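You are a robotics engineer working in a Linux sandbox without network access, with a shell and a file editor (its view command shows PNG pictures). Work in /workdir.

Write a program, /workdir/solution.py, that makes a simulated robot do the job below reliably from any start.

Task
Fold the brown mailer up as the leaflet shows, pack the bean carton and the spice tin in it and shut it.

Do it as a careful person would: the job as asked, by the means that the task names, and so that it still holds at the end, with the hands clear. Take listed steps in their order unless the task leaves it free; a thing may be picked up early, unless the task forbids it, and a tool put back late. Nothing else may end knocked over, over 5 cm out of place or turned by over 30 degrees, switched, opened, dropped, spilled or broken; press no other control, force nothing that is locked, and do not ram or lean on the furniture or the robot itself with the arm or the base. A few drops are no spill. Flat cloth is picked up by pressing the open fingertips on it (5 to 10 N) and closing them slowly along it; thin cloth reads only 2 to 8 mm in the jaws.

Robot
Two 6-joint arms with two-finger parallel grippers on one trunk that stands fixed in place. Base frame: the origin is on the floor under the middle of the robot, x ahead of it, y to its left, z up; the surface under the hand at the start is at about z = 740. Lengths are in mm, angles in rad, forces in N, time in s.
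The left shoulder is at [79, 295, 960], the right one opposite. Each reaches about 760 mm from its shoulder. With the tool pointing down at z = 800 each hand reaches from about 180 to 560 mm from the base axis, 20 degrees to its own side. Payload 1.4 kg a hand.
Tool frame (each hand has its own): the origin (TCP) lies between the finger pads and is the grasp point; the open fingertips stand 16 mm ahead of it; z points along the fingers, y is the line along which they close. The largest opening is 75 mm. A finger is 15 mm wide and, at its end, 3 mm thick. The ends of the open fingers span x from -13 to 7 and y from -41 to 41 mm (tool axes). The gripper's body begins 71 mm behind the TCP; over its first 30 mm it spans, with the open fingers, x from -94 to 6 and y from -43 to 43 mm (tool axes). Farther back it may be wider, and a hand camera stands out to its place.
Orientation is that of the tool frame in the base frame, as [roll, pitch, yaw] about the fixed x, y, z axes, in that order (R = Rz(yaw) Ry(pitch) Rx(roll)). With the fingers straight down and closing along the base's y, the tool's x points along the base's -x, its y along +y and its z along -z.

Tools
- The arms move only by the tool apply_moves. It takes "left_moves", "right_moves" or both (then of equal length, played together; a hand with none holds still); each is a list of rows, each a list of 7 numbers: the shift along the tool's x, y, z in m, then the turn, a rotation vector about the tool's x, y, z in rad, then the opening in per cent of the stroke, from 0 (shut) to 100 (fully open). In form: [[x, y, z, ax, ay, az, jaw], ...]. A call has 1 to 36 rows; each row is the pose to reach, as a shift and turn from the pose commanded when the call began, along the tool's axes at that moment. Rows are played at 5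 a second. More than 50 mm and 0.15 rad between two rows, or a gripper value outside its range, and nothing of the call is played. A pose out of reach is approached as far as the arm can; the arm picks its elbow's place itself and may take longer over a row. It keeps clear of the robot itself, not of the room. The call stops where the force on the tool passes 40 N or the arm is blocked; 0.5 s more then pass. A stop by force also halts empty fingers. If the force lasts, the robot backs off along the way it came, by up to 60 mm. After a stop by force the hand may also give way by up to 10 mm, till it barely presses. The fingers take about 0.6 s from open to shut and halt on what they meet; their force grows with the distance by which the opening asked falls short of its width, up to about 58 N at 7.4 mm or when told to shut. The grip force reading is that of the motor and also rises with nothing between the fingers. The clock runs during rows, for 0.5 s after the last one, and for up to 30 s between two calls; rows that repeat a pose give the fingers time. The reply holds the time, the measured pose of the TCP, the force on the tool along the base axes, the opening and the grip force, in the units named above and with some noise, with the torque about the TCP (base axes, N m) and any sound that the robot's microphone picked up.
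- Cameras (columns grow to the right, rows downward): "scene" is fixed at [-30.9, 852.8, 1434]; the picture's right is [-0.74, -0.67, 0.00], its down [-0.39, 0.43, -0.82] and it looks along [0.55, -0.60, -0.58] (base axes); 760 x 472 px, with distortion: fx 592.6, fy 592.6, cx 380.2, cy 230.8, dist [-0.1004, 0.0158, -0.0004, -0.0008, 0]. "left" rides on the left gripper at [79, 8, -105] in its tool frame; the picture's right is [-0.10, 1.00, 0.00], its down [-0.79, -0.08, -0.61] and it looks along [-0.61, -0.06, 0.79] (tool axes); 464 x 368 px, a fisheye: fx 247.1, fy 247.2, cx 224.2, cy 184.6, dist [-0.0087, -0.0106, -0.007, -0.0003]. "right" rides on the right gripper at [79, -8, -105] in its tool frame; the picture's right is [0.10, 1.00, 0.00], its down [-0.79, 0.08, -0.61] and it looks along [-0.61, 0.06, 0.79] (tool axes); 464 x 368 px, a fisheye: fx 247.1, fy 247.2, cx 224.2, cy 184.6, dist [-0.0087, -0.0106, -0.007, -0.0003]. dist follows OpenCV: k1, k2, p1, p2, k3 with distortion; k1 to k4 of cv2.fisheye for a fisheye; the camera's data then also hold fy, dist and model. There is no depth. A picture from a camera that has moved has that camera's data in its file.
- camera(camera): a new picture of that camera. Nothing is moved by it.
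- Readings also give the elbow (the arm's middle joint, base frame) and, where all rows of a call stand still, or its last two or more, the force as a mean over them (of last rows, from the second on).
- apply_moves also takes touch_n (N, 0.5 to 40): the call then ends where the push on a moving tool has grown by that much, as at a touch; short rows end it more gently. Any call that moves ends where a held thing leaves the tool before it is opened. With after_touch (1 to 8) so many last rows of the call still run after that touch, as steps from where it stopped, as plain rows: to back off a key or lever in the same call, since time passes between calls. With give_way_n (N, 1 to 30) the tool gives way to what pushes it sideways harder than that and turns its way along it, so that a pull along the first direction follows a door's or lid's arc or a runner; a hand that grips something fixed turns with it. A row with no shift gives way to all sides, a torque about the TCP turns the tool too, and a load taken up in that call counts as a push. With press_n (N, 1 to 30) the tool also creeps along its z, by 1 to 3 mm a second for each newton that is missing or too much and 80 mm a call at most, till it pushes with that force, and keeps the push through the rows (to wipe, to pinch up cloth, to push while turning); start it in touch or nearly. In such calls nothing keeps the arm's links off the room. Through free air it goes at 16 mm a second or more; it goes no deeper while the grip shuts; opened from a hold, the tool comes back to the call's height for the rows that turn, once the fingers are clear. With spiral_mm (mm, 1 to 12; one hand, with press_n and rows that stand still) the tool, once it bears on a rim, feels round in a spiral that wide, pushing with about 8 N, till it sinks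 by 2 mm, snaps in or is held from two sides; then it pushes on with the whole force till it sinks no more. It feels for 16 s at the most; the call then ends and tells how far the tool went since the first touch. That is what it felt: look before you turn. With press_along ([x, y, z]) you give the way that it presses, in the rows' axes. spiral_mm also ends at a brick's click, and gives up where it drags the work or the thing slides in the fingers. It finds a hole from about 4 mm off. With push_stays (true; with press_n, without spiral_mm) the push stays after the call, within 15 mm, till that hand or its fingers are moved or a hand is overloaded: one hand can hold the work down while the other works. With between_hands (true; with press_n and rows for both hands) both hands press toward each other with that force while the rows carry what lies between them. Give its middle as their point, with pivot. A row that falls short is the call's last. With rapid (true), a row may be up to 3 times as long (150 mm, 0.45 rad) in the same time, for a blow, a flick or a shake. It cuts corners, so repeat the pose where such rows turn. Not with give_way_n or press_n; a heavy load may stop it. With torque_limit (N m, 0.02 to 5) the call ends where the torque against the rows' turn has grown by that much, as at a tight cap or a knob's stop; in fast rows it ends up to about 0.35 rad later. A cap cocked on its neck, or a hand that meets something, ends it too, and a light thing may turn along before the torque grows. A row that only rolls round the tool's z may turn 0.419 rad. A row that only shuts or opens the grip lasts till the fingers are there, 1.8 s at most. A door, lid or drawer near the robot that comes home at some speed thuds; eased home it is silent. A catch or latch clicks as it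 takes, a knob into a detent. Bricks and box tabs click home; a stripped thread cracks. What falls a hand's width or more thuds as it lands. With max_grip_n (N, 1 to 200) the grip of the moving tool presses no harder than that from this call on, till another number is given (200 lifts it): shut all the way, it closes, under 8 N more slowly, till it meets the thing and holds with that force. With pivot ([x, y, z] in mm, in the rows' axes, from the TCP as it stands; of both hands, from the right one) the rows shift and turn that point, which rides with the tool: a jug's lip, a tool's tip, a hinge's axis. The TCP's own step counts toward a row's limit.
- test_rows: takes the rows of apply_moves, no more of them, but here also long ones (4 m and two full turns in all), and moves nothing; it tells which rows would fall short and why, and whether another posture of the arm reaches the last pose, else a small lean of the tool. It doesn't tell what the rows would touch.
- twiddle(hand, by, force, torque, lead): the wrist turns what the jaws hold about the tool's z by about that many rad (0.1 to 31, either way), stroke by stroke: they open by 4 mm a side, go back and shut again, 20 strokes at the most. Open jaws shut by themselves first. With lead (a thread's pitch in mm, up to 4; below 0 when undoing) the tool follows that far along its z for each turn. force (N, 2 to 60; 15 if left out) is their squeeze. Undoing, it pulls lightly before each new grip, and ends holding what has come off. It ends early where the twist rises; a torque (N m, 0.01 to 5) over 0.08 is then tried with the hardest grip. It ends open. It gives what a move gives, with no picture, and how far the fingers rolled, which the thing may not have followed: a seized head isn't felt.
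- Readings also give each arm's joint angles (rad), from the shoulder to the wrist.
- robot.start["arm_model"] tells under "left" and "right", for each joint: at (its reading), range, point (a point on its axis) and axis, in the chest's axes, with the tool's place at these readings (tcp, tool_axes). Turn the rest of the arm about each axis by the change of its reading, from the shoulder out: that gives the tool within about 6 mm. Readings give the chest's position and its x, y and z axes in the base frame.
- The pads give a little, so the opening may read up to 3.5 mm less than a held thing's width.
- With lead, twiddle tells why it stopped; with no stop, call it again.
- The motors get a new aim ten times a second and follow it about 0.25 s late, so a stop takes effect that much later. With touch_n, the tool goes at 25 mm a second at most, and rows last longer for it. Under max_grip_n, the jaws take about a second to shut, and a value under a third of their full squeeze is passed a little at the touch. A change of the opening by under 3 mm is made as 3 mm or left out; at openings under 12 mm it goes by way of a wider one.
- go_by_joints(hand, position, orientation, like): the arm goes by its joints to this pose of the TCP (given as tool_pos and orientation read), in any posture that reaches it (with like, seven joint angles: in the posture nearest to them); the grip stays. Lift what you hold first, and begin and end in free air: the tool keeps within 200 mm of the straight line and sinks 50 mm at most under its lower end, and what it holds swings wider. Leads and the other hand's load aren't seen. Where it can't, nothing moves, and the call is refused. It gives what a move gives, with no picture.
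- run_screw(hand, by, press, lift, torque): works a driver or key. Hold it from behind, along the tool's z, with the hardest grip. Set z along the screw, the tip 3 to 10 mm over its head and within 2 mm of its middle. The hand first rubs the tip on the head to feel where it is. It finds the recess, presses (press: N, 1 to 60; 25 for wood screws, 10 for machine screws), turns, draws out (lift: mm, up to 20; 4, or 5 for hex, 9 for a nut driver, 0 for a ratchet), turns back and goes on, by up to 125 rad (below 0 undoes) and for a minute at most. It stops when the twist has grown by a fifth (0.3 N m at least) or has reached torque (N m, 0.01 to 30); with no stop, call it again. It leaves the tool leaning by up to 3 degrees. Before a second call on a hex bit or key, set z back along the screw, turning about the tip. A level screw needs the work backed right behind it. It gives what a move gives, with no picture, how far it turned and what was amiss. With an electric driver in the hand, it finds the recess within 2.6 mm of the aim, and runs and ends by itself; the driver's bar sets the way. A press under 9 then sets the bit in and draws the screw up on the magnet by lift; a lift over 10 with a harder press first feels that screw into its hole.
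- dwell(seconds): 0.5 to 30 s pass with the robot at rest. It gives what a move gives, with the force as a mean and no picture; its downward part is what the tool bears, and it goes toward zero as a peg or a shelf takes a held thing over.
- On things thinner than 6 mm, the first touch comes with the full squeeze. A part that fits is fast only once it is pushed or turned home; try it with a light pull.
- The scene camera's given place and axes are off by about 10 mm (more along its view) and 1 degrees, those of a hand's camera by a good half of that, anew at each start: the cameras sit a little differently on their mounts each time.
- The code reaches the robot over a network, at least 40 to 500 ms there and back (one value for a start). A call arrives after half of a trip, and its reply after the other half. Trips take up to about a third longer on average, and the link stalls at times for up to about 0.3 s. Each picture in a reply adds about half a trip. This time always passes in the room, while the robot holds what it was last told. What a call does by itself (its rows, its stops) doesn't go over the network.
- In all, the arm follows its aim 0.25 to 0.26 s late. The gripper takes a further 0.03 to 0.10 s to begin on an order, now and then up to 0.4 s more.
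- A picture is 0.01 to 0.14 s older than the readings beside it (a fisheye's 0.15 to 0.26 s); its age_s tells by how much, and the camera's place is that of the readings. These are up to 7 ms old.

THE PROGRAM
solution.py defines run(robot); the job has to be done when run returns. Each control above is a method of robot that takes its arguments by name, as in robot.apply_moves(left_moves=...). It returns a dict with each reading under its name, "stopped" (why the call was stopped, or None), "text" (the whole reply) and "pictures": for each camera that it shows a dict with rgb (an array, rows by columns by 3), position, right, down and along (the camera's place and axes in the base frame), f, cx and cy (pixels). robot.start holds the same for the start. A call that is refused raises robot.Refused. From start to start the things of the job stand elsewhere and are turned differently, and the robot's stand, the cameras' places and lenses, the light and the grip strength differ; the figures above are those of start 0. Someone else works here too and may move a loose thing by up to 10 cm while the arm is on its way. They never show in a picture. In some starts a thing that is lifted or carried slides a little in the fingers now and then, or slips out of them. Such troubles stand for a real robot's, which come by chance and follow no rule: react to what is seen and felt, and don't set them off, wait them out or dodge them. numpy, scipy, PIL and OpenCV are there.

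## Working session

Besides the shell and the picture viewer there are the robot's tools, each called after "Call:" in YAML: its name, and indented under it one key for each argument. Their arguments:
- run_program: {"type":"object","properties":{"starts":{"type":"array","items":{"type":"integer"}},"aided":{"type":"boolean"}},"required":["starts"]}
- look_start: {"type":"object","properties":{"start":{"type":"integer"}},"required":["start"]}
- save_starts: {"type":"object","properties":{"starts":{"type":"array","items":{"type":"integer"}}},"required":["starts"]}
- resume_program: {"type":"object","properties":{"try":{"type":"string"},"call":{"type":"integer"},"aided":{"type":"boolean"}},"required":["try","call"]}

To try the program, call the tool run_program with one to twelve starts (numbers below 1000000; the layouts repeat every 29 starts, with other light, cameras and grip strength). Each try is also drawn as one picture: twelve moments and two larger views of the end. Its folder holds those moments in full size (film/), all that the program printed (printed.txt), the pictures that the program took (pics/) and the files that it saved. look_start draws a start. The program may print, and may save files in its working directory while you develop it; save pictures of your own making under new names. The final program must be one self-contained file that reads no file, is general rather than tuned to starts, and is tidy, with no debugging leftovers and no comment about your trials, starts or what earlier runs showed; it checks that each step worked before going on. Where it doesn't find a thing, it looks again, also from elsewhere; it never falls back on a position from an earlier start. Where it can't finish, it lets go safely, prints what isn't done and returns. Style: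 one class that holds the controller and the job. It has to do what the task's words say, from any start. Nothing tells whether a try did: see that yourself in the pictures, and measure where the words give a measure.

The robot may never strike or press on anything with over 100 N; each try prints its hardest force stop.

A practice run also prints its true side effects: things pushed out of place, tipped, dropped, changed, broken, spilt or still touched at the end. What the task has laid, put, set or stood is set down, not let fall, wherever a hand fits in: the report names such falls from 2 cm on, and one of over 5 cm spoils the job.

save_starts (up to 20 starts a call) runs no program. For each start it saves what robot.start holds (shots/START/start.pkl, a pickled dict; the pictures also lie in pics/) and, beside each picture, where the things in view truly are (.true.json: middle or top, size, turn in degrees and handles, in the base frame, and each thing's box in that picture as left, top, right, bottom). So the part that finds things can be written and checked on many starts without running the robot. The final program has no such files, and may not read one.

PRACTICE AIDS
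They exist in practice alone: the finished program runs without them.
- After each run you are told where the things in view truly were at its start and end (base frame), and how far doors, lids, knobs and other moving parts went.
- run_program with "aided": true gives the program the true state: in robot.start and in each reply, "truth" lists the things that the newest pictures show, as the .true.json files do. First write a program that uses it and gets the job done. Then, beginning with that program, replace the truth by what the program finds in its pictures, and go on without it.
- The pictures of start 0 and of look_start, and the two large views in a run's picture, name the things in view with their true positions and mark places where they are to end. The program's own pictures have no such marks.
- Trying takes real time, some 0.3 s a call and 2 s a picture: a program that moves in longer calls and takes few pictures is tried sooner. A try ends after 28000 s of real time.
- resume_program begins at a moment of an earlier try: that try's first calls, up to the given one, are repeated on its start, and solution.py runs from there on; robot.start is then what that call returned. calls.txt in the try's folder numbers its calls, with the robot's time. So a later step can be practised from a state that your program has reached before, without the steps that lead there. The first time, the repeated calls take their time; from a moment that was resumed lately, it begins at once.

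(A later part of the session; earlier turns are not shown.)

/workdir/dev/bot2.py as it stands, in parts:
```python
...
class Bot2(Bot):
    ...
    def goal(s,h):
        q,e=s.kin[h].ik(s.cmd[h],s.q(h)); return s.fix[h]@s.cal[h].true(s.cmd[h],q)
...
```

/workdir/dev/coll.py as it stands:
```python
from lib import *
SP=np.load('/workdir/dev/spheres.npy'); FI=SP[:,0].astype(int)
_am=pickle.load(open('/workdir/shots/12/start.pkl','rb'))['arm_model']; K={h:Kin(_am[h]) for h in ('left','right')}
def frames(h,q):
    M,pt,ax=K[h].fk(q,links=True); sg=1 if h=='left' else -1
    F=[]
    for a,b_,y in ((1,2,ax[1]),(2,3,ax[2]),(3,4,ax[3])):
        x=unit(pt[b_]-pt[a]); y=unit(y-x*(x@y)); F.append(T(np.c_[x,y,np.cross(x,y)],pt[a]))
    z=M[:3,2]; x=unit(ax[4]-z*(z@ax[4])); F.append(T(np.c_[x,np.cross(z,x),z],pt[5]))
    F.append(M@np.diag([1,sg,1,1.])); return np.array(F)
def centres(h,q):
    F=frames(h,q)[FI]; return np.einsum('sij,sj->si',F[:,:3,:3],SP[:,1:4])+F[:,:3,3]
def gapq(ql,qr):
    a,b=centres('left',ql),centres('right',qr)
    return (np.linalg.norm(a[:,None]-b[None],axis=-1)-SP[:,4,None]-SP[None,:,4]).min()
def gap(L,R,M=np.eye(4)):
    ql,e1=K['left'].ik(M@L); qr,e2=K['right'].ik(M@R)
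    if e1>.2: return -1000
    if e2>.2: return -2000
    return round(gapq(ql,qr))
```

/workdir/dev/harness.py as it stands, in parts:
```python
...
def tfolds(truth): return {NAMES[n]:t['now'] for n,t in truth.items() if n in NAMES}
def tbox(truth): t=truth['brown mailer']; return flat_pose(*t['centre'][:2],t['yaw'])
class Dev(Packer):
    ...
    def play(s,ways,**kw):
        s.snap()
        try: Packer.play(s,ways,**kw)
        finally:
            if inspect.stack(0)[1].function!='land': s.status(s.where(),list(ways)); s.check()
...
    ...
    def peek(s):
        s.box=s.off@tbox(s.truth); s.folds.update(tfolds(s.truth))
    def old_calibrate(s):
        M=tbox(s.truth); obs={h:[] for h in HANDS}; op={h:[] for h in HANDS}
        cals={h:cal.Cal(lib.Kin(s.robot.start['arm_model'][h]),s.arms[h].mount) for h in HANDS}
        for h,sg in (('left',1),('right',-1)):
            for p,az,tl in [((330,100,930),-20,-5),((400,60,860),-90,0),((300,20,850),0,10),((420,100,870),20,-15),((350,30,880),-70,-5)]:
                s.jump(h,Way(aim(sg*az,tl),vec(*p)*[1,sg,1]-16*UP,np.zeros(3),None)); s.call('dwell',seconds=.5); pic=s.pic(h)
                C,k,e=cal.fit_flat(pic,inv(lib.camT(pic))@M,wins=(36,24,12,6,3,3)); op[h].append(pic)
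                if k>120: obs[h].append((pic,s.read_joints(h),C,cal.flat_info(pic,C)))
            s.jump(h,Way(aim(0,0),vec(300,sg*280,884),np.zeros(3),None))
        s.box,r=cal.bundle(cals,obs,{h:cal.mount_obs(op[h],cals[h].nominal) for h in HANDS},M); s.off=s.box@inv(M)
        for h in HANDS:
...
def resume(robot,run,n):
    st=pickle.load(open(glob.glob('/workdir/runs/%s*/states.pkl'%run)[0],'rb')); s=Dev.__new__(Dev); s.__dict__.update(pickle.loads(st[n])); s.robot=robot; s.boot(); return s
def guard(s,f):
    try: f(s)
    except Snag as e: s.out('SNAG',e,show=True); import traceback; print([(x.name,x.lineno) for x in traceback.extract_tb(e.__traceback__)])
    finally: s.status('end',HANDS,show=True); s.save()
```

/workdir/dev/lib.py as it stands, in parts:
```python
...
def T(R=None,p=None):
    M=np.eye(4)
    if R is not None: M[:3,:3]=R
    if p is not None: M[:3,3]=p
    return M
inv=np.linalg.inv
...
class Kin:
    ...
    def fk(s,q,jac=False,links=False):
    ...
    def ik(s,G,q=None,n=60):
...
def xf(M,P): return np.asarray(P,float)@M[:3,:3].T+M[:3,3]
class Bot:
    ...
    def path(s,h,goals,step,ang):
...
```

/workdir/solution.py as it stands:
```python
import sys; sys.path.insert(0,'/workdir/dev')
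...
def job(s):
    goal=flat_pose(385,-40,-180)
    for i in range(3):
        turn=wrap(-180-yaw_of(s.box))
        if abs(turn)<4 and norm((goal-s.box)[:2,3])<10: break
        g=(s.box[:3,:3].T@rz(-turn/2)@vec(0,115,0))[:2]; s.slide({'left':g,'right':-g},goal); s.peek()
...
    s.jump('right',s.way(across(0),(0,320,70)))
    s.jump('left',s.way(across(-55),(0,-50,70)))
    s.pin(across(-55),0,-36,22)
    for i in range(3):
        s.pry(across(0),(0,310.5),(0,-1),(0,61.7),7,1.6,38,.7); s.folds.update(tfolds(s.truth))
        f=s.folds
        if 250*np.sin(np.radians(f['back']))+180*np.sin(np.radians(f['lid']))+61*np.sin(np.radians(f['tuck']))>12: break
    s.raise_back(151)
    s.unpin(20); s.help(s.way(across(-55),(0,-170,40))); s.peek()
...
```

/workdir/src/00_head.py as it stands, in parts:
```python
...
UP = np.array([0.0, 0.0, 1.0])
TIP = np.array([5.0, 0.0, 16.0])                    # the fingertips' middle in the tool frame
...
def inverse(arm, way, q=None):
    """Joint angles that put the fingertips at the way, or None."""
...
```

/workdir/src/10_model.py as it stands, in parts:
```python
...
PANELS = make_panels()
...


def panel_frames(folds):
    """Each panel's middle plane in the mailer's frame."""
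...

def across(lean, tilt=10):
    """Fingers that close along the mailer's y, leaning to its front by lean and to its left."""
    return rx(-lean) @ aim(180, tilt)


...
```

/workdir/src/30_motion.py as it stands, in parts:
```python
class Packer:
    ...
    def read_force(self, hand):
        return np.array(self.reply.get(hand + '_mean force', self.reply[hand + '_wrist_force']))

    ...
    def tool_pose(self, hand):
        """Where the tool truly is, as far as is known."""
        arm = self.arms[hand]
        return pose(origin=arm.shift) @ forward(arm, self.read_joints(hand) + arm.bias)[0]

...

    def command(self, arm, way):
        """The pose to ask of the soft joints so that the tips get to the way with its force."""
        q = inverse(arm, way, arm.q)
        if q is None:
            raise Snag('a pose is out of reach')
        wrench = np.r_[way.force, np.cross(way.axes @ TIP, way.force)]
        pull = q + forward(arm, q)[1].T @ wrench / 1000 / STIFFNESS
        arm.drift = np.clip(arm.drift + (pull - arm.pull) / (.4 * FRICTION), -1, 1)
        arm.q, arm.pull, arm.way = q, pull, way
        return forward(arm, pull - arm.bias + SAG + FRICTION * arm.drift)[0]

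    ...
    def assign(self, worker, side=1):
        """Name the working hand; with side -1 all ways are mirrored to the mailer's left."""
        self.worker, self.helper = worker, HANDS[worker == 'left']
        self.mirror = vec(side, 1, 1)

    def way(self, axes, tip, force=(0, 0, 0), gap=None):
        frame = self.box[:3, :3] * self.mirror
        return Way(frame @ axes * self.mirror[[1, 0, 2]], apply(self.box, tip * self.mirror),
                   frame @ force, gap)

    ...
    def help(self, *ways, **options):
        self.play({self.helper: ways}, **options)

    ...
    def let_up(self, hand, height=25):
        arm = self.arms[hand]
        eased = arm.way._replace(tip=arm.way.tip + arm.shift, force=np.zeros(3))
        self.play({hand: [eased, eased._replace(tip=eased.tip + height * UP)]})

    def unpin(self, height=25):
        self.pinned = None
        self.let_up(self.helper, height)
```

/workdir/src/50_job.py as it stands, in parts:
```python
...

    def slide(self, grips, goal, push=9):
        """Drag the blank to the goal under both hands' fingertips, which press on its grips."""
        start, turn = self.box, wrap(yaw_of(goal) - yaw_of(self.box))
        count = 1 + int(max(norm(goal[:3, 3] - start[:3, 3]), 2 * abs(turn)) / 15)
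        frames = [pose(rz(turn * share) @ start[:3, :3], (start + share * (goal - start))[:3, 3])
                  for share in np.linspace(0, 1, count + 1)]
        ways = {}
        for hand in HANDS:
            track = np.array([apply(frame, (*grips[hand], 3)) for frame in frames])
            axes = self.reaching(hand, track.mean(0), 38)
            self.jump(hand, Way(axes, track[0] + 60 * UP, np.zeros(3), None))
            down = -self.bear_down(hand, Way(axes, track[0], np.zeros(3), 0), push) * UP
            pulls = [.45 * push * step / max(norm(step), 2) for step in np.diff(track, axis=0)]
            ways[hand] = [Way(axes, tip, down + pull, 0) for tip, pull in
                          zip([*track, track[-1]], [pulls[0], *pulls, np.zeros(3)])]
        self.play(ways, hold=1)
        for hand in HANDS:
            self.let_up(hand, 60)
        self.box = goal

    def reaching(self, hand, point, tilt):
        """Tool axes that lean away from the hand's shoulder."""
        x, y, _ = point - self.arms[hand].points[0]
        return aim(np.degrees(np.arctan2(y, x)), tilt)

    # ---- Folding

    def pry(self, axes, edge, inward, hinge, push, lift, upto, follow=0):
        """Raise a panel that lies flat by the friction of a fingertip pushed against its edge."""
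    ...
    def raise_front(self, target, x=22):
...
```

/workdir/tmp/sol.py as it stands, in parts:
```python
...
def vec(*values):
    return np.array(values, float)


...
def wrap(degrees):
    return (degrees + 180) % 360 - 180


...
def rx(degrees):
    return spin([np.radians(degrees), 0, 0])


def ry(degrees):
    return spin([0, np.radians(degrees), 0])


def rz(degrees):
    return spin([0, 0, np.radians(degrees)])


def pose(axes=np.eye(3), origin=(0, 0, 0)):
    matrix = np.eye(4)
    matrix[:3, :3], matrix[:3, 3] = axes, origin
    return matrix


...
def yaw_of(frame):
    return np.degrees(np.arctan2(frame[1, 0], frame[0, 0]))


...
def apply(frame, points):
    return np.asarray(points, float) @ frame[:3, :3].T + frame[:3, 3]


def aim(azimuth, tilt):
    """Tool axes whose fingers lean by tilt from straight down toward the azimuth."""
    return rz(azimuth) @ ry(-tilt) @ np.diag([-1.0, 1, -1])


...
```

Call:
resume_program:
  try: "075_start12"
  call: 39
  aided: true

```text
start 12: the program crashed; ended at 58 s after 1 calls; force stops 0; side effects: none; picture: runs/076_start12/film.png
truly, at the start (base frame, mm): brown mailer middle [376.0, -12.0, 741.0], turned -94.0 degrees; bean carton middle [499.0, 350.0, 751.0], turned -21.0 degrees; brown mailer inside top [380.0, -13.0, 743.0], turned -94.0 degrees; spice tin middle [559.0, -252.0, 749.0], turned -167.0 degrees; brown mailer right inner wall middle [361.0, -223.0, 741.0], turned to 0.0 degrees (shut 90.0, open 0.0); brown mailer right wall top middle [364.0, -187.0, 741.0], turned to 0.0 degrees (shut 90.0, open 0.0); brown mailer right outer wall middle [367.0, -149.0, 741.0], turned to 0.0 degrees (shut 90.0, open 0.0); brown mailer right front ear middle [273.0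, -133.0, 741.0], turned to -0.0 degrees (shut 90.0, open 0.0); brown mailer left inner wall middle [391.0, 199.0, 741.0], turned to 0.0 degrees (shut 90.0, open 0.0); brown mailer right back ear middle [461.0, -146.0, 741.0], turned to 0.0 degrees (shut 90.0, open 0.0); brown mailer left wall top middle [388.0, 162.0, 741.0], turned to 0.0 degrees (shut 90.0, open 0.0); brown mailer left front ear middle [291.0, 122.0, 741.0], turned to -0.0 degrees (shut 90.0, open 0.0)
truly, at the end (base frame, mm): brown mailer middle [376.0, -12.0, 741.0], turned -94.0 degrees; bean carton middle [499.0, 350.0, 751.0], turned -21.0 degrees; brown mailer inside top [380.0, -13.0, 743.0], turned -94.0 degrees; spice tin middle [498.0, -482.0, 749.0], turned -167.0 degrees; brown mailer left inner wall middle [391.0, 199.0, 741.0], turned to 0.0 degrees (shut 90.0, open 0.0); brown mailer left wall top middle [388.0, 162.0, 741.0], turned to 0.0 degrees (shut 90.0, open 0.0); brown mailer left front ear middle [291.0, 122.0, 741.0], turned to -0.0 degrees (shut 90.0, open 0.0); brown mailer left outer wall middle [386.0, 125.0, 741.0], turned to 0.0 degrees (shut 90.0, open 0.0); brown mailer left back ear middle [479.0, 108.0, 741.0], turned to 0.0 degrees (shut 90.0, open 0.0); brown mailer right inner wall middle [361.0, -223.0, 741.0], turned to 0.0 degrees (shut 90.0, open 0.0); brown mailer front wall middle [281.0, -6.0, 741.0], turned to 0.0 degrees (shut 90.0, open 0.0); brown mailer right wall top middle [364.0, -187.0, 741.0], turned to 0.0 degrees (shut 90.0, open 0.0); brown mailer right back ear middle [461.0, -146.0, 741.0], turned to 0.0 degrees (shut 90.0, open 0.0); brown mailer right lid wing middle [557.0, -143.0, 741.0], turned to 0.0 degrees (shut 90.0, open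 0.0); brown mailer left lid wing middle [574.0, 92.0, 741.0], turned to 0.0 degrees (shut 90.0, open 0.0); brown mailer right outer wall middle [367.0, -149.0, 741.0], turned to 0.0 degrees (shut 90.0, open 0.0)
truly, parts that move: brown mailer right inner wall turns from 90 (shut) to 0 (open) degrees: 0 at the start, 0 to 0 on the way, 0 at the end; brown mailer right wall top turns from 90 (shut) to 0 (open) degrees: 0 at the start, 0 to 0 on the way, 0 at the end; brown mailer right outer wall turns from 90 (shut) to 0 (open) degrees: 0 at the start, 0 to 0 on the way, 0 at the end; brown mailer right front ear turns from 90 (shut) to 0 (open) degrees: -0 at the start, -0 to -0 on the way, -0 at the end; brown mailer left inner wall turns from 90 (shut) to 0 (open) degrees: 0 at the start, 0 to 0 on the way, 0 at the end; brown mailer right back ear turns from 90 (shut) to 0 (open) degrees: 0 at the start, 0 to 0 on the way, 0 at the end; brown mailer left wall top turns from 90 (shut) to 0 (open) degrees: 0 at the start, 0 to 0 on the way, 0 at the end; brown mailer left front ear turns from 90 (shut) to 0 (open) degrees: -0 at the start, -0 to -0 on the way, -0 at the end
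[40] end l(-286 -96 139.6) F(-1 -0 -0) r(457 166 88.8) F(-1 0 -2) | 376 -12 741 -94 
Traceback (most recent call last):
  File "solution.py", line 19, in run
    def run(robot): guard(resume(robot,'075',39),job)
                    ~~~~~^^^^^^^^^^^^^^^^^^^^^^^^^^^^
  File "/workdir/dev/harness.py", line 86, in guard
    try: f(s)
         ~^^^
  File "solution.py", line 8, in job
    g=(s.box[:3,:3].T@rz(-turn/2)@vec(0,115,0))[:2]; s.slide({'left':g,'right':-g},goal); s.peek()
                                                     ~~~~~~~^^^^^^^^^^^^^^^^^^^^^^^^^^^^
  File "sol.py", line 421, in slide
    self.jump(hand, Way(axes, track[0] + 60 * UP, np.zeros(3), None))
    ~~~~~~~~~^^^^^^^^^^^^^^^^^^^^^^^^^^^^^^^^^^^^^^^^^^^^^^^^^^^^^^^^
  File "/workdir/dev/harness.py", line 58, in jump
    def jump(s,h,w): s.snap(); Packer.jump(s,h,w)
                               ~~~~~~~~~~~^^^^^^^
  File "sol.py", line 346, in jump
    self.call('go_by_joints', hand=hand, position=told[:3, 3].tolist(),
    ~~~~~~~~~^^^^^^^^^^^^^^^^^^^^^^^^^^^^^^^^^^^^^^^^^^^^^^^^^^^^^^^^^^
  File "/workdir/dev/harness.py", line 30, in call
    s.n+=1; r=Packer.call(s,control,**kw); s.note(r)
              ~~~~~~~~~~~^^^^^^^^^^^^^^^^
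  File "sol.py", line 254, in call
    self.reply = getattr(self.robot, control)(**arguments)
                 ~~~~~~~~~~~~~~~~~~~~~~~~~~~~^^^^^^^^^^^^^
Refused: it found no way there; nothing moved
```

```bash
cd /workdir/tmp && python - <<'E'
import sys; sys.path.insert(0,'/workdir/dev')
from harness import *
import coll
np.set_printoptions(precision=1)
print(coll.SP)
k=coll.K['right']; print(k.pt, k.ax, np.degrees(k.rng), k.T0[:3,3])
q,e=k.ik(lib.T(aim(0,0),[350,-300,800])); M,pt,ax=k.fk(q,links=True); print(np.degrees(q)); print(lib.xf(inv(M),pt)); print(lib.xf(inv(M),coll.centres('right',q)))
E
```

```text
[[   0.   130.     0.     0.    50. ]
 [   0.   197.8   -3.    -0.2   53.1]
 [   0.   263.6   11.8    9.7   67. ]
 [   1.    30.     0.    50.    42. ]
 [   1.    70.7   -2.3   38.9   37.9]
 [   1.    88.3   -7.6   19.4   48.3]
 [   1.   159.5    2.    16.4   32.8]
 [   1.   214.1    1.9   10.8   43.8]
 [   1.   239.6   -9.3   14.1   35.9]
 [   2.    11.3   -8.    -0.    43.2]
 [   2.    12.3    4.3   -4.8   45.2]
 [   2.    78.4   -0.5   33.7   32.2]
 [   2.   102.7    0.6   23.5   32. ]
 [   3.    95.7   37.4  -29.9   -5.2]
 [   3.    10.7    9.9  -22.9   20.8]
 [   3.    -0.7    7.3  -49.3   25. ]
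 [   3.    -5.1    2.1  -20.8   28.7]
 [   3.    -4.2    1.1    0.    10. ]
 [   4.   -90.3  -35.   -78.2    9.8]
 [   4.   -46.9  -48.9  -83.7    1.6]
 [   4.     3.   -43.6  -77.9    2. ]
 [   4.   -95.    30.3  -68.5    7.4]
 [   4.   -44.2   27.4  -75.8    3.8]
 [   4.     3.3   36.1  -78.4    5.2]
 [   4.    27.7  -12.1 -124.3   -4.3]
 [   4.    65.3   -4.3 -117.5    2.7]
 [   4.    89.9    8.2 -121.7   14.3]
 [   4.   -50.2   -7.   -27.     2.7]
 [   4.     3.8    0.1  -43.5    5. ]
 [   4.   -15.7    9.9  -18.7    4.7]
 [   4.   -20.7  -12.6    5.1    4.3]
 [   4.    14.7   -7.3    4.     4.8]]
[[  60.  -300.   919.1]
 [  76.9 -310.7  960. ]
 [ 100.2 -325.4 1222.6]
 [ 311.8 -459.3 1192.1]
 [ 344.5 -480.1 1117.8]
 [ 310.8 -459.  1082.8]] [[ 0.   0.   1. ]
 [ 0.5  0.8  0. ]
 [ 0.5  0.8  0. ]
 [ 0.5  0.8  0. ]
 [-0.8  0.5  0. ]
 [-0.  -0.  -1. ]] [[-148.  173.]
 [ -88.  118.]
 [   2.  175.]
 [ -88.   88.]
 [   2.  178.]
 [-118.  118.]] [ 265.2 -458.8  952.3]
[ -0.   26.1 116.   37.8  90.   -0. ]
[[ 290.     0.  -119.1]
 [ 270.    -0.  -160. ]
 [ 153.6    0.  -397. ]
 [ -44.1   -0.  -240.3]
 [ -83.5   -0.1 -166.4]
 [ -44.1   -0.  -131. ]]
[[ 212.7    0.  -276.7]
 [ 182.7   -3.  -337.5]
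 [ 162.5   11.9 -400.9]
 [  99.     0.  -417.6]
 [  74.1   -2.2 -383.6]
 [  72.4   -7.6 -357.4]
 [  18.4    2.  -310.8]
 [ -20.9    1.9 -272.5]
 [ -42.9   -9.3 -259.2]
 [ -49.4   -8.  -230.4]
 [ -45.6    4.3 -227.3]
 [-110.7   -0.5 -187. ]
 [-113.2    0.5 -160.8]
 [  51.6   37.4 -160.9]
 [ -33.4    9.9 -153.9]
 [ -44.8    7.2 -180.4]
 [ -49.2    2.1 -151.8]
 [ -48.3    1.1 -131. ]
 [ -90.3   35.   -78.2]
 [ -46.9   48.9  -83.7]
 [   3.    43.6  -77.9]
 [ -95.   -30.3  -68.5]
 [ -44.2  -27.4  -75.8]
 [   3.3  -36.1  -78.4]
 [  27.7   12.1 -124.3]
 [  65.3    4.3 -117.5]
 [  89.9   -8.2 -121.7]
 [ -50.2    7.   -27. ]
 [   3.8   -0.1  -43.5]
 [ -15.7   -9.9  -18.7]
 [ -20.7   12.6    5.1]
 [  14.7    7.3    4. ]]
```

```bash
cd /workdir && python - <<'E'
p='src/50_job.py'; s=open(p).read()
a=s.index("    def reaching("); b=s.index("    # ---- Folding")
s=s[:a]+'''    def leaning(self, hand, track):
        """Tool axes, leaning in from the hand's side, with which it can follow the track."""
        for azimuth in (75, 55, 35, 15, 95):
            axes = aim(azimuth if hand == 'right' else -azimuth, 38)
            if all(self.reaches(hand, Way(axes, tip, 0, 0))
                   for tip in (track[0] + 60 * UP, *track[::3], track[-1], track[-1] + 60 * UP)):
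                return axes

'''+s[b:]
s=s.replace("self.reaching(hand, track.mean(0), 38)","self.leaning(hand, track)")
open(p,'w').write(s)
p='src/30_motion.py'; s=open(p).read()
s=s.replace("""    def command(self""","""    def reaches(self, hand, way, margin=.2):
        \"\"\"Whether the hand gets to the way well within its joints' ranges and off the trunk.\"\"\"
        arm = self.arms[hand]
        if ((WRIST[:, :3] - TIP) @ way.axes[0] + way.tip[0] - WRIST[:, 3]).min() < TRUNK:
            return False
        q = inverse(arm, way)
        return q is not None and np.abs(arm.limits.T - q).min() > margin

    def command(self""")
open(p,'w').write(s)
p='src/00_head.py'; s=open(p).read()
s=s.replace("\nWay = ","""WRIST = np.array([[88, 0, -122, 18], [-45, 0, -235, 48], [-112, 0, -175, 33], [-44, 0, -80, 50]])
TRUNK = 178                                         # the balls of WRIST stay ahead of this x

Way = """,1)
open(p,'w').write(s)
E
```

```text
(no output)
```

Call:
resume_program:
  try: "075_start12"
  call: 39
  aided: true

```text
start 12: the program ran to its end; ended at 149 s after 59 calls; force stops 2, the hardest at 40 N; side effects: sampler is still touched; picture: runs/077_start12/film.png
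truly, at the start (base frame, mm): brown mailer middle [376.0, -12.0, 741.0], turned -94.0 degrees; bean carton middle [499.0, 350.0, 751.0], turned -21.0 degrees; brown mailer inside top [380.0, -13.0, 743.0], turned -94.0 degrees; spice tin middle [559.0, -252.0, 749.0], turned -167.0 degrees; brown mailer right inner wall middle [361.0, -223.0, 741.0], turned to 0.0 degrees (shut 90.0, open 0.0); brown mailer right wall top middle [364.0, -187.0, 741.0], turned to 0.0 degrees (shut 90.0, open 0.0); brown mailer right outer wall middle [367.0, -149.0, 741.0], turned to 0.0 degrees (shut 90.0, open 0.0); brown mailer right front ear middle [273.0, -133.0, 741.0], turned to -0.0 degrees (shut 90.0, open 0.0); brown mailer left inner wall middle [391.0, 199.0, 741.0], turned to 0.0 degrees (shut 90.0, open 0.0); brown mailer right back ear middle [461.0, -146.0, 741.0], turned to 0.0 degrees (shut 90.0, open 0.0); brown mailer left wall top middle [388.0, 162.0, 741.0], turned to 0.0 degrees (shut 90.0, open 0.0); brown mailer left front ear middle [291.0, 122.0, 741.0], turned to -0.0 degrees (shut 90.0, open 0.0)
truly, at the end (base frame, mm): brown mailer middle [308.0, -49.0, 742.0], turned -132.0 degrees; bean carton middle [499.0, 350.0, 751.0], turned -21.0 degrees; brown mailer inside top [311.0, -52.0, 743.0], turned -132.0 degrees; spice tin middle [498.0, -482.0, 749.0], turned -167.0 degrees; brown mailer left front ear middle [324.0, 109.0, 742.0], turned to 0.0 degrees (shut 90.0, open 0.0); brown mailer front wall middle [238.0, 15.0, 742.0], turned to 0.1 degrees (shut 90.0, open 0.0); brown mailer tuck flap middle [515.0, -237.0, 742.0], turned to 0.0 degrees (shut 90.0, open 0.0); brown mailer left outer wall middle [401.0, 53.0, 742.0], turned to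 0.0 degrees (shut 90.0, open 0.0); brown mailer left wall top middle [426.0, 81.0, 742.0], turned to 0.0 degrees (shut 90.0, open 0.0); brown mailer lid middle [448.0, -176.0, 742.0], turned to -0.0 degrees (shut 90.0, open 0.0); brown mailer left inner wall middle [450.0, 108.0, 742.0], turned to -0.0 degrees (shut 90.0, open 0.0); brown mailer left back ear middle [464.0, -18.0, 742.0], turned to 0.0 degrees (shut 90.0, open 0.0); brown mailer back wall middle [379.0, -113.0, 742.0], turned to -0.0 degrees (shut 90.0, open 0.0); brown mailer left lid wing middle [528.0, -90.0, 742.0], turned to 0.0 degrees (shut 90.0, open 0.0); brown mailer right lid wing middle [370.0, -264.0, 742.0], turned to 0.0 degrees (shut 90.0, open 0.0); brown mailer right front ear middle [153.0, -80.0, 742.0], turned to 0.0 degrees (shut 90.0, open 0.0)
truly, parts that move: brown mailer right inner wall turns from 90 (shut) to 0 (open) degrees: 0 at the start, 0 to 0 on the way, 0 at the end; brown mailer right wall top turns from 90 (shut) to 0 (open) degrees: 0 at the start, 0 to 0 on the way, 0 at the end; brown mailer right outer wall turns from 90 (shut) to 0 (open) degrees: 0 at the start, 0 to 0 on the way, 0 at the end; brown mailer right front ear turns from 90 (shut) to 0 (open) degrees: -0 at the start, -0 to -0 on the way, 0 at the end; brown mailer left inner wall turns from 90 (shut) to 0 (open) degrees: 0 at the start, 0 to 0 on the way, -0 at the end; brown mailer right back ear turns from 90 (shut) to 0 (open) degrees: 0 at the start, 0 to 0.1 on the way, 0.1 at the end; brown mailer left wall top turns from 90 (shut) to 0 (open) degrees: 0 at the start, 0 to 0 on the way, 0 at the end; brown mailer left front ear turns from 90 (shut) to 0 (open) degrees: -0 at the start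, -0 to -0 on the way, 0 at the end
   land left 2.0 [-4.  5. 13.]
[47] slide:432 l(-75 -87 1.4) F(-6 -2 20) | 378 -15 742 -94 
[48] slide:432 l(-74 -86 1.9) F(-7 -4 17) | 378 -15 742 -94 
   land right 3.7 [-3. -3. 11.]
[57] slide:432 r(77 81 1.4) F(2 0 13) | 378 -15 741 -94 
[58] slide:432 r(77 81 1.9) F(2 -1 10) | 378 -15 741 -94 
[59] slide:436 l(-63 88 0.9) F(0 -0 3) r(118 -52 3.5) F(4 -0 10) | 356 -33 741 -108 
[60] slide:438 l(-61 90 61.4) F(0 0 -2) | 356 -33 742 -108 
[61] slide:438 r(115 -52 65.5) F(-0 0 -0) | 356 -33 742 -108 
   land left 2.0 [-3.  4. 11.]
[67] slide:432 l(-67 -95 1.8) F(-3 -3 19) | 357 -34 742 -108 
[68] slide:432 l(-67 -94 2.2) F(-4 -3 14) | 357 -34 742 -108 
   land right 3.8 [-3. -3. 12.]
[75] slide:432 r(68 90 1.7) F(2 -1 11) | 357 -35 741 -108 
[76] slide:432 r(68 90 2.3) F(2 1 10) | 357 -35 741 -108 
[77] slide:436 l(-113 73 0.4) F(-0 0 4) r(106 1 3.8) F(1 -0 6) | 327 -24 742 -127 
[78] slide:438 l(-110 72 62.8) F(-0 0 -2) | 327 -24 742 -127 
[79] slide:438 r(101 3 63.1) F(1 -1 -1) | 327 -24 742 -127 
   land left 1.3 [-2.  3. 10.]
[84] slide:432 l(-51 -105 0.9) F(-1 -1 14) | 329 -27 742 -127 
[85] slide:432 l(-50 -105 1.3) F(-2 -5 13) | 329 -27 742 -127 
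   land right 3.0 [-3. -3. 11.]
[91] slide:432 r(54 100 1.1) F(3 -0 13) | 329 -27 741 -127 
[92] slide:432 r(53 100 1.9) F(3 -1 11) | 329 -27 741 -127 
[93] slide:436 l(-140 39 0.2) F(0 -1 4) r(89 78 2.9) F(2 -2 5) | 300 -35 742 -130 
[94] slide:438 l(-138 40 63.8) F(-1 0 0) | 300 -35 742 -130 
[95] slide:438 r(83 82 65.0) F(0 -0 -1) | 300 -35 742 -130 
  [97] ["stopped (left hand): the force on the tool passed its limit at 40 N (the readings are from after the stop) (hand on the robot's bo"]
  [98] ['stopped in row 2 (left hand): the force on the tool passed its limit at 40 N (the readings are from after the stop); the commanded']
[98] pin:407 l(-56 -37 4.1) F(-1 2 -2) | 308 -49 742 -132 
     ! left near-robot 164
SNAG stopped in row 2 (left hand): the force on the tool passed its limit at 40 N (the readings are from after the stop); the commanded pose is now the measured one
[('guard', 86), ('job', 12), ('pin', 407), ('help', 377), ('play', 55), ('play', 320), ('send', 345)]
[98] end l(-56 -37 4.1) F(-1 2 -2) r(5 318 70.1) F(-1 0 -1) | 308 -49 742 -132
```

```bash
cd /workdir && python - <<'E'
p='src/50_job.py'; s=open(p).read()
a=s.index("    def slide("); b=s.index("    # ---- Folding")
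s=s[:a]+'''    def slide(self, grips, goal, push=6, tilt=25):
        """Drag the blank to the goal under both hands' fingertips, which press on its grips."""
        start, turn = self.box, wrap(yaw_of(goal) - yaw_of(self.box))
        count = 1 + int(max(norm(goal[:3, 3] - start[:3, 3]), 3.5 * abs(turn)) / 12)
        frames = [pose(rz(turn * share) @ start[:3, :3], (start + share * (goal - start))[:3, 3])
                  for share in np.linspace(0, 1, count + 1)]
        ways, down = {}, {}
        for hand in HANDS:
            track = np.array([apply(frame, (*grips[hand], 3)) for frame in frames])
            axes = self.leaning(hand, track, tilt)
            self.jump(hand, Way(axes, track[0] + 60 * UP, np.zeros(3), None))
            down[hand] = [Way(axes, track[0] + 8 * UP, np.zeros(3), 0)]
            pulls = [.5 * push * step / max(norm(step), 2) for step in np.diff(track, axis=0)]
            ways[hand] = [Way(axes, tip + 2 * UP, pull, 0) for tip, pull in
                          zip([track[0]] * 6 + [*track, track[-1]],
                              [np.zeros(3)] * 6 + [pulls[0], *pulls, np.zeros(3)])]
        self.play(down)
        self.play(ways, hold=1, press_n=push, press_along=(-axes[2]).tolist())
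        for hand in HANDS:
            self.let_up(hand, 60)
            self.jump(hand, self.arms[hand].way)
        self.box = goal

    def leaning(self, hand, track, tilt):
        """Tool axes, leaning in from the hand's side, with which it can follow the track."""
        for azimuth in (55, 35, 75, 15, 95):
            axes = aim(azimuth if hand == 'right' else -azimuth, tilt)
            if all(self.reaches(hand, Way(axes, tip, 0, 0))
                   for tip in (track[0] + 60 * UP, *track[::3], track[-1], track[-1] + 60 * UP)):
                return axes

'''+s[b:]
open(p,'w').write(s)
p='solution.py'; s=open(p).read()
s=s.replace("g=(s.box[:3,:3].T@rz(-turn/2)@vec(0,115,0))[:2]; s.slide({'left':g,'right':-g},goal); s.peek()","s.slide({'left':(-130,-100),'right':(115,195)},goal); s.peek()")
s=s.replace("    s.assign('right')","    assert abs(wrap(-180-yaw_of(s.box)))<10\n    s.assign('right')")
open(p,'w').write(s)
E
```

```text
(no output)
```

Call:
resume_program:
  try: "075_start12"
  call: 39
  aided: true

```text
start 12: the program ran to its end; ended at 180 s after 64 calls; force stops 0; side effects: none; picture: runs/078_start12/film.png
truly, at the start (base frame, mm): brown mailer middle [376.0, -12.0, 741.0], turned -94.0 degrees; bean carton middle [499.0, 350.0, 751.0], turned -21.0 degrees; brown mailer inside top [380.0, -13.0, 743.0], turned -94.0 degrees; spice tin middle [559.0, -252.0, 749.0], turned -167.0 degrees; brown mailer right inner wall middle [361.0, -223.0, 741.0], turned to 0.0 degrees (shut 90.0, open 0.0); brown mailer right wall top middle [364.0, -187.0, 741.0], turned to 0.0 degrees (shut 90.0, open 0.0); brown mailer right outer wall middle [367.0, -149.0, 741.0], turned to 0.0 degrees (shut 90.0, open 0.0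); brown mailer right front ear middle [273.0, -133.0, 741.0], turned to -0.0 degrees (shut 90.0, open 0.0); brown mailer left inner wall middle [391.0, 199.0, 741.0], turned to 0.0 degrees (shut 90.0, open 0.0); brown mailer right back ear middle [461.0, -146.0, 741.0], turned to 0.0 degrees (shut 90.0, open 0.0); brown mailer left wall top middle [388.0, 162.0, 741.0], turned to 0.0 degrees (shut 90.0, open 0.0); brown mailer left front ear middle [291.0, 122.0, 741.0], turned to -0.0 degrees (shut 90.0, open 0.0)
truly, at the end (base frame, mm): brown mailer middle [373.0, -28.0, 741.0], turned -171.0 degrees; bean carton middle [499.0, 350.0, 751.0], turned -21.0 degrees; brown mailer inside top [374.0, -32.0, 743.0], turned -171.0 degrees; spice tin middle [498.0, -482.0, 749.0], turned -167.0 degrees; brown mailer front wall middle [358.0, 66.0, 742.0], turned to 0.7 degrees (shut 90.0, open 0.0); brown mailer lid middle [383.0, -92.0, 869.0], turned to -0.0 degrees (shut 90.0, open 0.0); brown mailer back wall middle [383.0, -90.0, 776.0], turned to 88.9 degrees (shut 90.0, open 0.0); brown mailer right back ear middle [263.0, -123.0, 774.0], turned to -29.0 degrees (shut 90.0, open 0.0); brown mailer right lid wing middle [267.0, -110.0, 870.0], turned to -0.0 degrees (shut 90.0, open 0.0); brown mailer left back ear middle [508.0, -83.0, 774.0], turned to -29.0 degrees (shut 90.0, open 0.0); brown mailer left lid wing middle [499.0, -73.0, 870.0], turned to -0.0 degrees (shut 90.0, open 0.0); brown mailer left front ear middle [484.0, 85.0, 742.0], turned to 0.0 degrees (shut 90.0, open 0.0); brown mailer right front ear middle [232.0, 44.0, 742.0], turned to 0.0 degrees (shut 90.0, open 0.0); brown mailer tuck flap middle [384.0, -93.0, 960.0], turned to 0.9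 degrees (shut 90.0, open 0.0); brown mailer right outer wall middle [237.0, -50.0, 741.0], turned to -0.0 degrees (shut 90.0, open 0.0); brown mailer left outer wall middle [509.0, -6.0, 741.0], turned to -0.0 degrees (shut 90.0, open 0.0)
truly, parts that move: brown mailer right inner wall turns from 90 (shut) to 0 (open) degrees: 0 at the start, 0 to 0 on the way, 0 at the end; brown mailer right wall top turns from 90 (shut) to 0 (open) degrees: 0 at the start, 0 to 0 on the way, -0 at the end; brown mailer right outer wall turns from 90 (shut) to 0 (open) degrees: 0 at the start, 0 to 0 on the way, -0 at the end; brown mailer right front ear turns from 90 (shut) to 0 (open) degrees: -0 at the start, -0 to -0 on the way, 0 at the end; brown mailer left inner wall turns from 90 (shut) to 0 (open) degrees: 0 at the start, 0 to 0.1 on the way, 0.1 at the end; brown mailer right back ear turns from 90 (shut) to 0 (open) degrees: 0 at the start, -61.3 to 0 on the way, -29 at the end; brown mailer left wall top turns from 90 (shut) to 0 (open) degrees: 0 at the start, -0.1 to 0.2 on the way, 0.1 at the end; brown mailer left front ear turns from 90 (shut) to 0 (open) degrees: -0 at the start, -0 to -0 on the way, 0 at the end
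233 -76 51.4) F(1 1 -1) | 369 -53 742 -134 
     ! right near-robot 168
[50] slide:437 l(-128 -107 9.9) F(-1 -1 1) r(120 190 9.3) F(0 -0 0) | 369 -53 742 -134 
[51] slide:438 l(-186 38 -2.1) F(1 -1 8) r(199 61 -2.9) F(3 -0 8) | 369 -35 742 -160 
     ! right near-robot 166
[52] slide:440 l(-186 33 53.2) F(-1 0 -1) | 368 -34 742 -159 
[54] slide:440 r(193 65 56.4) F(0 -0 -1) | 368 -34 742 -159 
     ! right near-robot 167
[58] slide:437 l(-126 -104 8.6) F(0 1 1) r(122 193 10.6) F(-0 -1 1) | 368 -34 742 -159 
[59] slide:438 l(-180 -27 -2.4) F(1 -0 8) r(155 156 -0.3) F(3 -0 6) | 373 -28 742 -171 
     ! right near-robot 169
[60] slide:440 l(-177 -33 52.3) F(-1 1 -1) | 373 -28 742 -171 
[62] slide:440 r(154 159 56.6) F(-0 1 -1) | 373 -28 742 -171 
[66] pin:407 l(3 -38 18.4) F(1 -1 1) | 373 -28 742 -171 
   land left 1.9 [-2.  1.  5.]
[73] pin:408 l(1 -36 -2.0) F(1 -1 17) | 373 -28 741 -171 
[74] pin:408 l(2 -36 -2.8) F(1 -1 18) | 373 -28 741 -171 
[75] pry:458 r(7 322 24.4) F(1 -0 1) | 373 -28 741 -171 
   land right 4.0 [-3.  0. 10.]
[82] pry:460 r(1 311 0.9) F(-4 3 -1) | 373 -28 741 -171 
[83] pry:462 r(3 309 -0.7) F(-0 9 10) | 373 -28 741 -171 
[84] pry:471 r(-1 236 145.5) F(3 1 -1) | 373 -28 741 -171 lid=5
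[85] pry:473 r(3 320 158.0) F(-3 -0 1) | 373 -28 741 -171 
[86] raise_back:506 r(2 335 55.9) F(2 -2 -0) | 373 -28 741 -171 
   land right 2.9 [-2. -1.  6.]
[93] raise_back:508 r(1 284 3.2) F(-1 2 -2) | 373 -28 741 -171 lid=9
[95] raise_back:515 r(4 19 40.9) F(2 2 5) | 373 -28 741 -171 bearR=-2 bearL=-2 back=136 lid=11
     ! left wrist-tuck -6
[96] crease_wall:496 r(4 15 37.9) F(2 4 8) | 373 -28 741 -171 bearR=-10 bearL=-10 back=140
     ! left body-tuck 5
     ! left wrist-tuck -5
[97] crease_wall:496 r(4 13 34.0) F(1 5 12) | 373 -28 741 -171 bearR=-22 bearL=-22 back=145 lid=5
     ! left body-tuck 3
[98] crease_wall:496 r(4 10 29.3) F(1 6 17) | 373 -28 741 -171 bearR=-37 bearL=-37 back=150 lid=-3
     ! left body-tuck 4
     ! left wrist-tuck -7
[99] crease_wall:496 r(4 7 23.6) F(4 4 13) | 373 -28 741 -171 bearR=-61 bearL=-61 back=156 lid=-13
     ! left body-lid 5
[100] crease_wall:498 r(-1 96 60.4) F(1 -0 1) | 373 -28 741 -171 bearR=-29 bearL=-29 back=89 lid=-0
[101] raise_back:517 r(-6 151 68.4) F(3 -2 1) | 373 -28 741 -171 
[102] unpin:417 l(-1 -33 23.2) F(-2 1 -3) | 373 -28 741 -171 
[103] job:19 l(1 -171 41.4) F(-0 0 -1) | 373 -28 741 -171 
[103] end l(1 -171 41.4) F(-0 0 -1) r(3 150 69.8) F(2 -0 0) | 373 -28 741 -171 bearR=-29 bearL=-29 back=89
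```

```bash
cd /workdir && cp solution.py tmp/job_back.py && cat > solution.py <<'E'
import sys; sys.path.insert(0,'/workdir/dev')
from harness import *
def job(s):
    s.verbose=False; h='right'; sg=1
    for name,R,gap in (('t25',aim(55,25),0),('t10',aim(55,10),0),('t0',aim(55,0),0),('t-10',aim(55,-10),0),('open10',aim(55,10),30),('rod',rz(55)@ry(-15)@rx(25)@aim(0,0),0),('rodopen',rz(55)@ry(-10)@rx(25)@aim(0,0),10)):
        s.peek(); p=apply(s.box,(0,0,3)); Z3=np.zeros(3)
        s.jump(h,Way(R,p+40*UP,Z3,None)); s.play({h:[Way(R,p+8*UP,Z3,gap)]},hold=2)
        s.play({h:[Way(R,p+8*UP,Z3,gap)]*10},press_n=8,press_along=(-R[2]).tolist())
        c0=tbox(s.truth)[:2,3]; t0=s.tool_pose(h)[:2,3]; f0=s.read_force(h); d=vec(-.8,.6,0)*sg; sg=-sg
        s.play({h:[Way(R,p+8*UP+d*70,Z3,gap)]},step=8,press_n=8,press_along=(-R[2]).tolist())
        print(name,'blank',tbox(s.truth)[:2,3]-c0,s.truth['brown mailer']['yaw'],'finger',s.tool_pose(h)[:2,3]-t0,f0,s.read_force(h))
        s.let_up(h,50)
def run(robot): guard(resume(robot,'075',39),job)
E
```

```text
(no output)
```

Call:
resume_program:
  try: "075_start12"
  call: 39
  aided: true

```text
start 12: the program ran to its end; ended at 99 s after 19 calls; force stops 0; side effects: sampler is still touched; picture: runs/079_start12/film.png
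truly, at the start (base frame, mm): brown mailer middle [376.0, -12.0, 741.0], turned -94.0 degrees; bean carton middle [499.0, 350.0, 751.0], turned -21.0 degrees; brown mailer inside top [380.0, -13.0, 743.0], turned -94.0 degrees; spice tin middle [559.0, -252.0, 749.0], turned -167.0 degrees; brown mailer right inner wall middle [361.0, -223.0, 741.0], turned to 0.0 degrees (shut 90.0, open 0.0); brown mailer right wall top middle [364.0, -187.0, 741.0], turned to 0.0 degrees (shut 90.0, open 0.0); brown mailer right outer wall middle [367.0, -149.0, 741.0], turned to 0.0 degrees (shut 90.0, open 0.0); brown mailer right front ear middle [273.0, -133.0, 741.0], turned to -0.0 degrees (shut 90.0, open 0.0); brown mailer left inner wall middle [391.0, 199.0, 741.0], turned to 0.0 degrees (shut 90.0, open 0.0); brown mailer right back ear middle [461.0, -146.0, 741.0], turned to 0.0 degrees (shut 90.0, open 0.0); brown mailer left wall top middle [388.0, 162.0, 741.0], turned to 0.0 degrees (shut 90.0, open 0.0); brown mailer left front ear middle [291.0, 122.0, 741.0], turned to -0.0 degrees (shut 90.0, open 0.0)
truly, at the end (base frame, mm): brown mailer middle [379.0, -12.0, 741.0], turned -94.0 degrees; bean carton middle [499.0, 350.0, 751.0], turned -21.0 degrees; brown mailer inside top [383.0, -12.0, 743.0], turned -94.0 degrees; spice tin middle [498.0, -482.0, 749.0], turned -167.0 degrees; brown mailer back wall middle [474.0, -19.0, 741.0], turned to -0.0 degrees (shut 90.0, open 0.0); brown mailer front wall middle [284.0, -5.0, 742.0], turned to 0.0 degrees (shut 90.0, open 0.0); brown mailer right outer wall middle [369.0, -149.0, 742.0], turned to 0.0 degrees (shut 90.0, open 0.0); brown mailer left outer wall middle [389.0, 125.0, 742.0], turned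 to 0.0 degrees (shut 90.0, open 0.0); brown mailer right back ear middle [464.0, -146.0, 742.0], turned to 0.0 degrees (shut 90.0, open 0.0); brown mailer left back ear middle [482.0, 108.0, 742.0], turned to 0.0 degrees (shut 90.0, open 0.0); brown mailer right front ear middle [276.0, -133.0, 742.0], turned to 0.0 degrees (shut 90.0, open 0.0); brown mailer left front ear middle [294.0, 122.0, 742.0], turned to 0.0 degrees (shut 90.0, open 0.0); brown mailer right wall top middle [366.0, -187.0, 742.0], turned to 0.0 degrees (shut 90.0, open 0.0); brown mailer lid middle [568.0, -26.0, 742.0], turned to 0.0 degrees (shut 90.0, open 0.0); brown mailer left wall top middle [392.0, 162.0, 742.0], turned to -0.0 degrees (shut 90.0, open 0.0); brown mailer left inner wall middle [394.0, 199.0, 742.0], turned to -0.0 degrees (shut 90.0, open 0.0)
truly, parts that move: brown mailer right inner wall turns from 90 (shut) to 0 (open) degrees: 0 at the start, 0 to 0 on the way, -0 at the end; brown mailer right wall top turns from 90 (shut) to 0 (open) degrees: 0 at the start, 0 to 0 on the way, 0 at the end; brown mailer right outer wall turns from 90 (shut) to 0 (open) degrees: 0 at the start, 0 to 0 on the way, 0 at the end; brown mailer right front ear turns from 90 (shut) to 0 (open) degrees: -0 at the start, -0 to -0 on the way, 0 at the end; brown mailer left inner wall turns from 90 (shut) to 0 (open) degrees: 0 at the start, 0 to 0 on the way, -0 at the end; brown mailer right back ear turns from 90 (shut) to 0 (open) degrees: 0 at the start, 0 to 0 on the way, 0 at the end; brown mailer left wall top turns from 90 (shut) to 0 (open) degrees: 0 at the start, 0 to 0 on the way, -0 at the end; brown mailer left front ear turns from 90 (shut) to 0 (open) degrees: -0 at the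 start, -0 to -0 on the way, 0 at the end
t25 blank [-23.  35.] -96.0 finger [-36.  45.] [-2. -2.  9.] [ 3. -2.  8.]
t10 blank [ 31. -24.] -95.0 finger [ 42. -32.] [-1. -1.  8.] [-4.  2. 10.]
t0 blank [-30.  22.] -95.0 finger [-41.  32.] [-1. -1.  7.] [ 4. -1. 10.]
t-10 blank [ 29. -36.] -94.0 finger [ 41. -43.] [1. 2. 8.] [-4.  1.  9.]
SNAG a pose is out of reach
[('guard', 86), ('job', 12), ('let_up', 413), ('play', 55), ('play', 316), ('command', 275)]
[58] end l(-250 -71 140.0) F(1 -1 1) r(41 44 2.6) F(-0 -4 9) | 379 -12 741 -94
```

```bash
cd /workdir && python - <<'E'
p='src/50_job.py'; s=open(p).read()
a=s.index("    def slide("); b=s.index("    # ---- Folding")
s=s[:a]+'''    def slide(self, notches, goal):
        """Push the blank to the goal between two fingertips that stand in opposite notches."""
        above, ways = {}, {}
        for hand, notch in zip(HANDS, notches):
            track = notch_track(notch, between(self.box, goal))
            axes = self.leaning(hand, track)
            self.jump(hand, Way(axes, track[0] + 50 * UP, np.zeros(3), None))
            above[hand] = [Way(axes, track[0] + 7 * UP, np.zeros(3), 0)]
            drags = [2 * step / max(norm(step), 2) for step in np.diff(track, axis=0)]
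            ways[hand] = [Way(axes, tip + 4 * UP, drag, 0) for tip, drag in
                          zip([track[0]] * 7 + [*track[1:]], [np.zeros(3)] * 7 + drags)]
        self.play(above, hold=1)
        self.play(ways, step=12, hold=1, press_n=4)
        for hand in HANDS:
            self.let_up(hand, 60)
            self.jump(hand, self.arms[hand].way)
        self.box = goal

    def leaning(self, hand, track):
        """Tool axes, leaning in from the hand's side, with which it can follow the track."""
        for tilt in (10, 20, 30):
            for azimuth in (55, 35, 75, 15, 95):
                axes = aim(azimuth if hand == 'right' else -azimuth, tilt)
                if all(self.reaches(hand, Way(axes, tip, 0, 0)) for tip in
                       (track[0] + 50 * UP, *track[::3], track[-1], track[-1] + 60 * UP)):
                    return axes

'''+s[b:]
open(p,'w').write(s)
p='src/10_model.py'; s=open(p).read()
s=s.replace("def across(",'''def between(start, goal):
    """Poses on the table that lead from the start to the goal in small steps."""
    turn = wrap(yaw_of(goal) - yaw_of(start))
    count = 1 + int(max(norm(goal[:3, 3] - start[:3, 3]), 3.5 * abs(turn)) / 12)
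    return [pose(rz(turn * share) @ start[:3, :3], (start + share * (goal - start))[:3, 3])
            for share in np.linspace(0, 1, count + 1)]


def notch_track(notch, frames):
    """Where a fingertip goes that enters a notch, rides in it through the frames and leaves it."""
    name, side = notch
    inside, outside = (vec(side * x, y, 0) for x, y in NOTCHES[name])
    return np.array([apply(frames[0], outside), *[apply(frame, inside) for frame in frames],
                     apply(frames[-1], (inside + outside) / 2)])


def across(''')
s=s.replace("HINGES = list(PANELS)[1:]\n","""HINGES = list(PANELS)[1:]
NOTCHES = {'front ear': ((161, -67), (173, -79)), 'back ear': ((161, 67), (173, 79)),
           'wing': ((116, 135), (140, 143)), 'tuck': ((92, 249), (106, 258))}
""")
open(p,'w').write(s)
s=open('tmp/job_back.py').read()
s=s.replace("s.slide({'left':(-130,-100),'right':(115,195)},goal)","s.slide((('front ear',-1),('wing',1)),goal)")
s=s.replace("def run(","""    s.folds.update(tfolds(s.truth))
    s.assign('left')
    s.help(s.way(across(30,30),(0,190,170)),s.way(across(10,45),(0,170,280)),s.way(across(0,45),(0,0,280)),s.way(across(0,40),(20,5,150)),s.way(across(0,40),(20,14,50)))
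    s.pin(across(0,40),20,14,26)
    for i in range(6):
        s.pry(across(0,20),(22,-129),(0,1),(0,-61.6),15,5.5,30); s.folds.update(tfolds(s.truth))
        if s.folds['front']>5: break
    else: return
    s.raise_front(151)
    s.unpin(100); s.peek()
def run(""")
open('solution.py','w').write(s)
E
```

```text
(no output)
```

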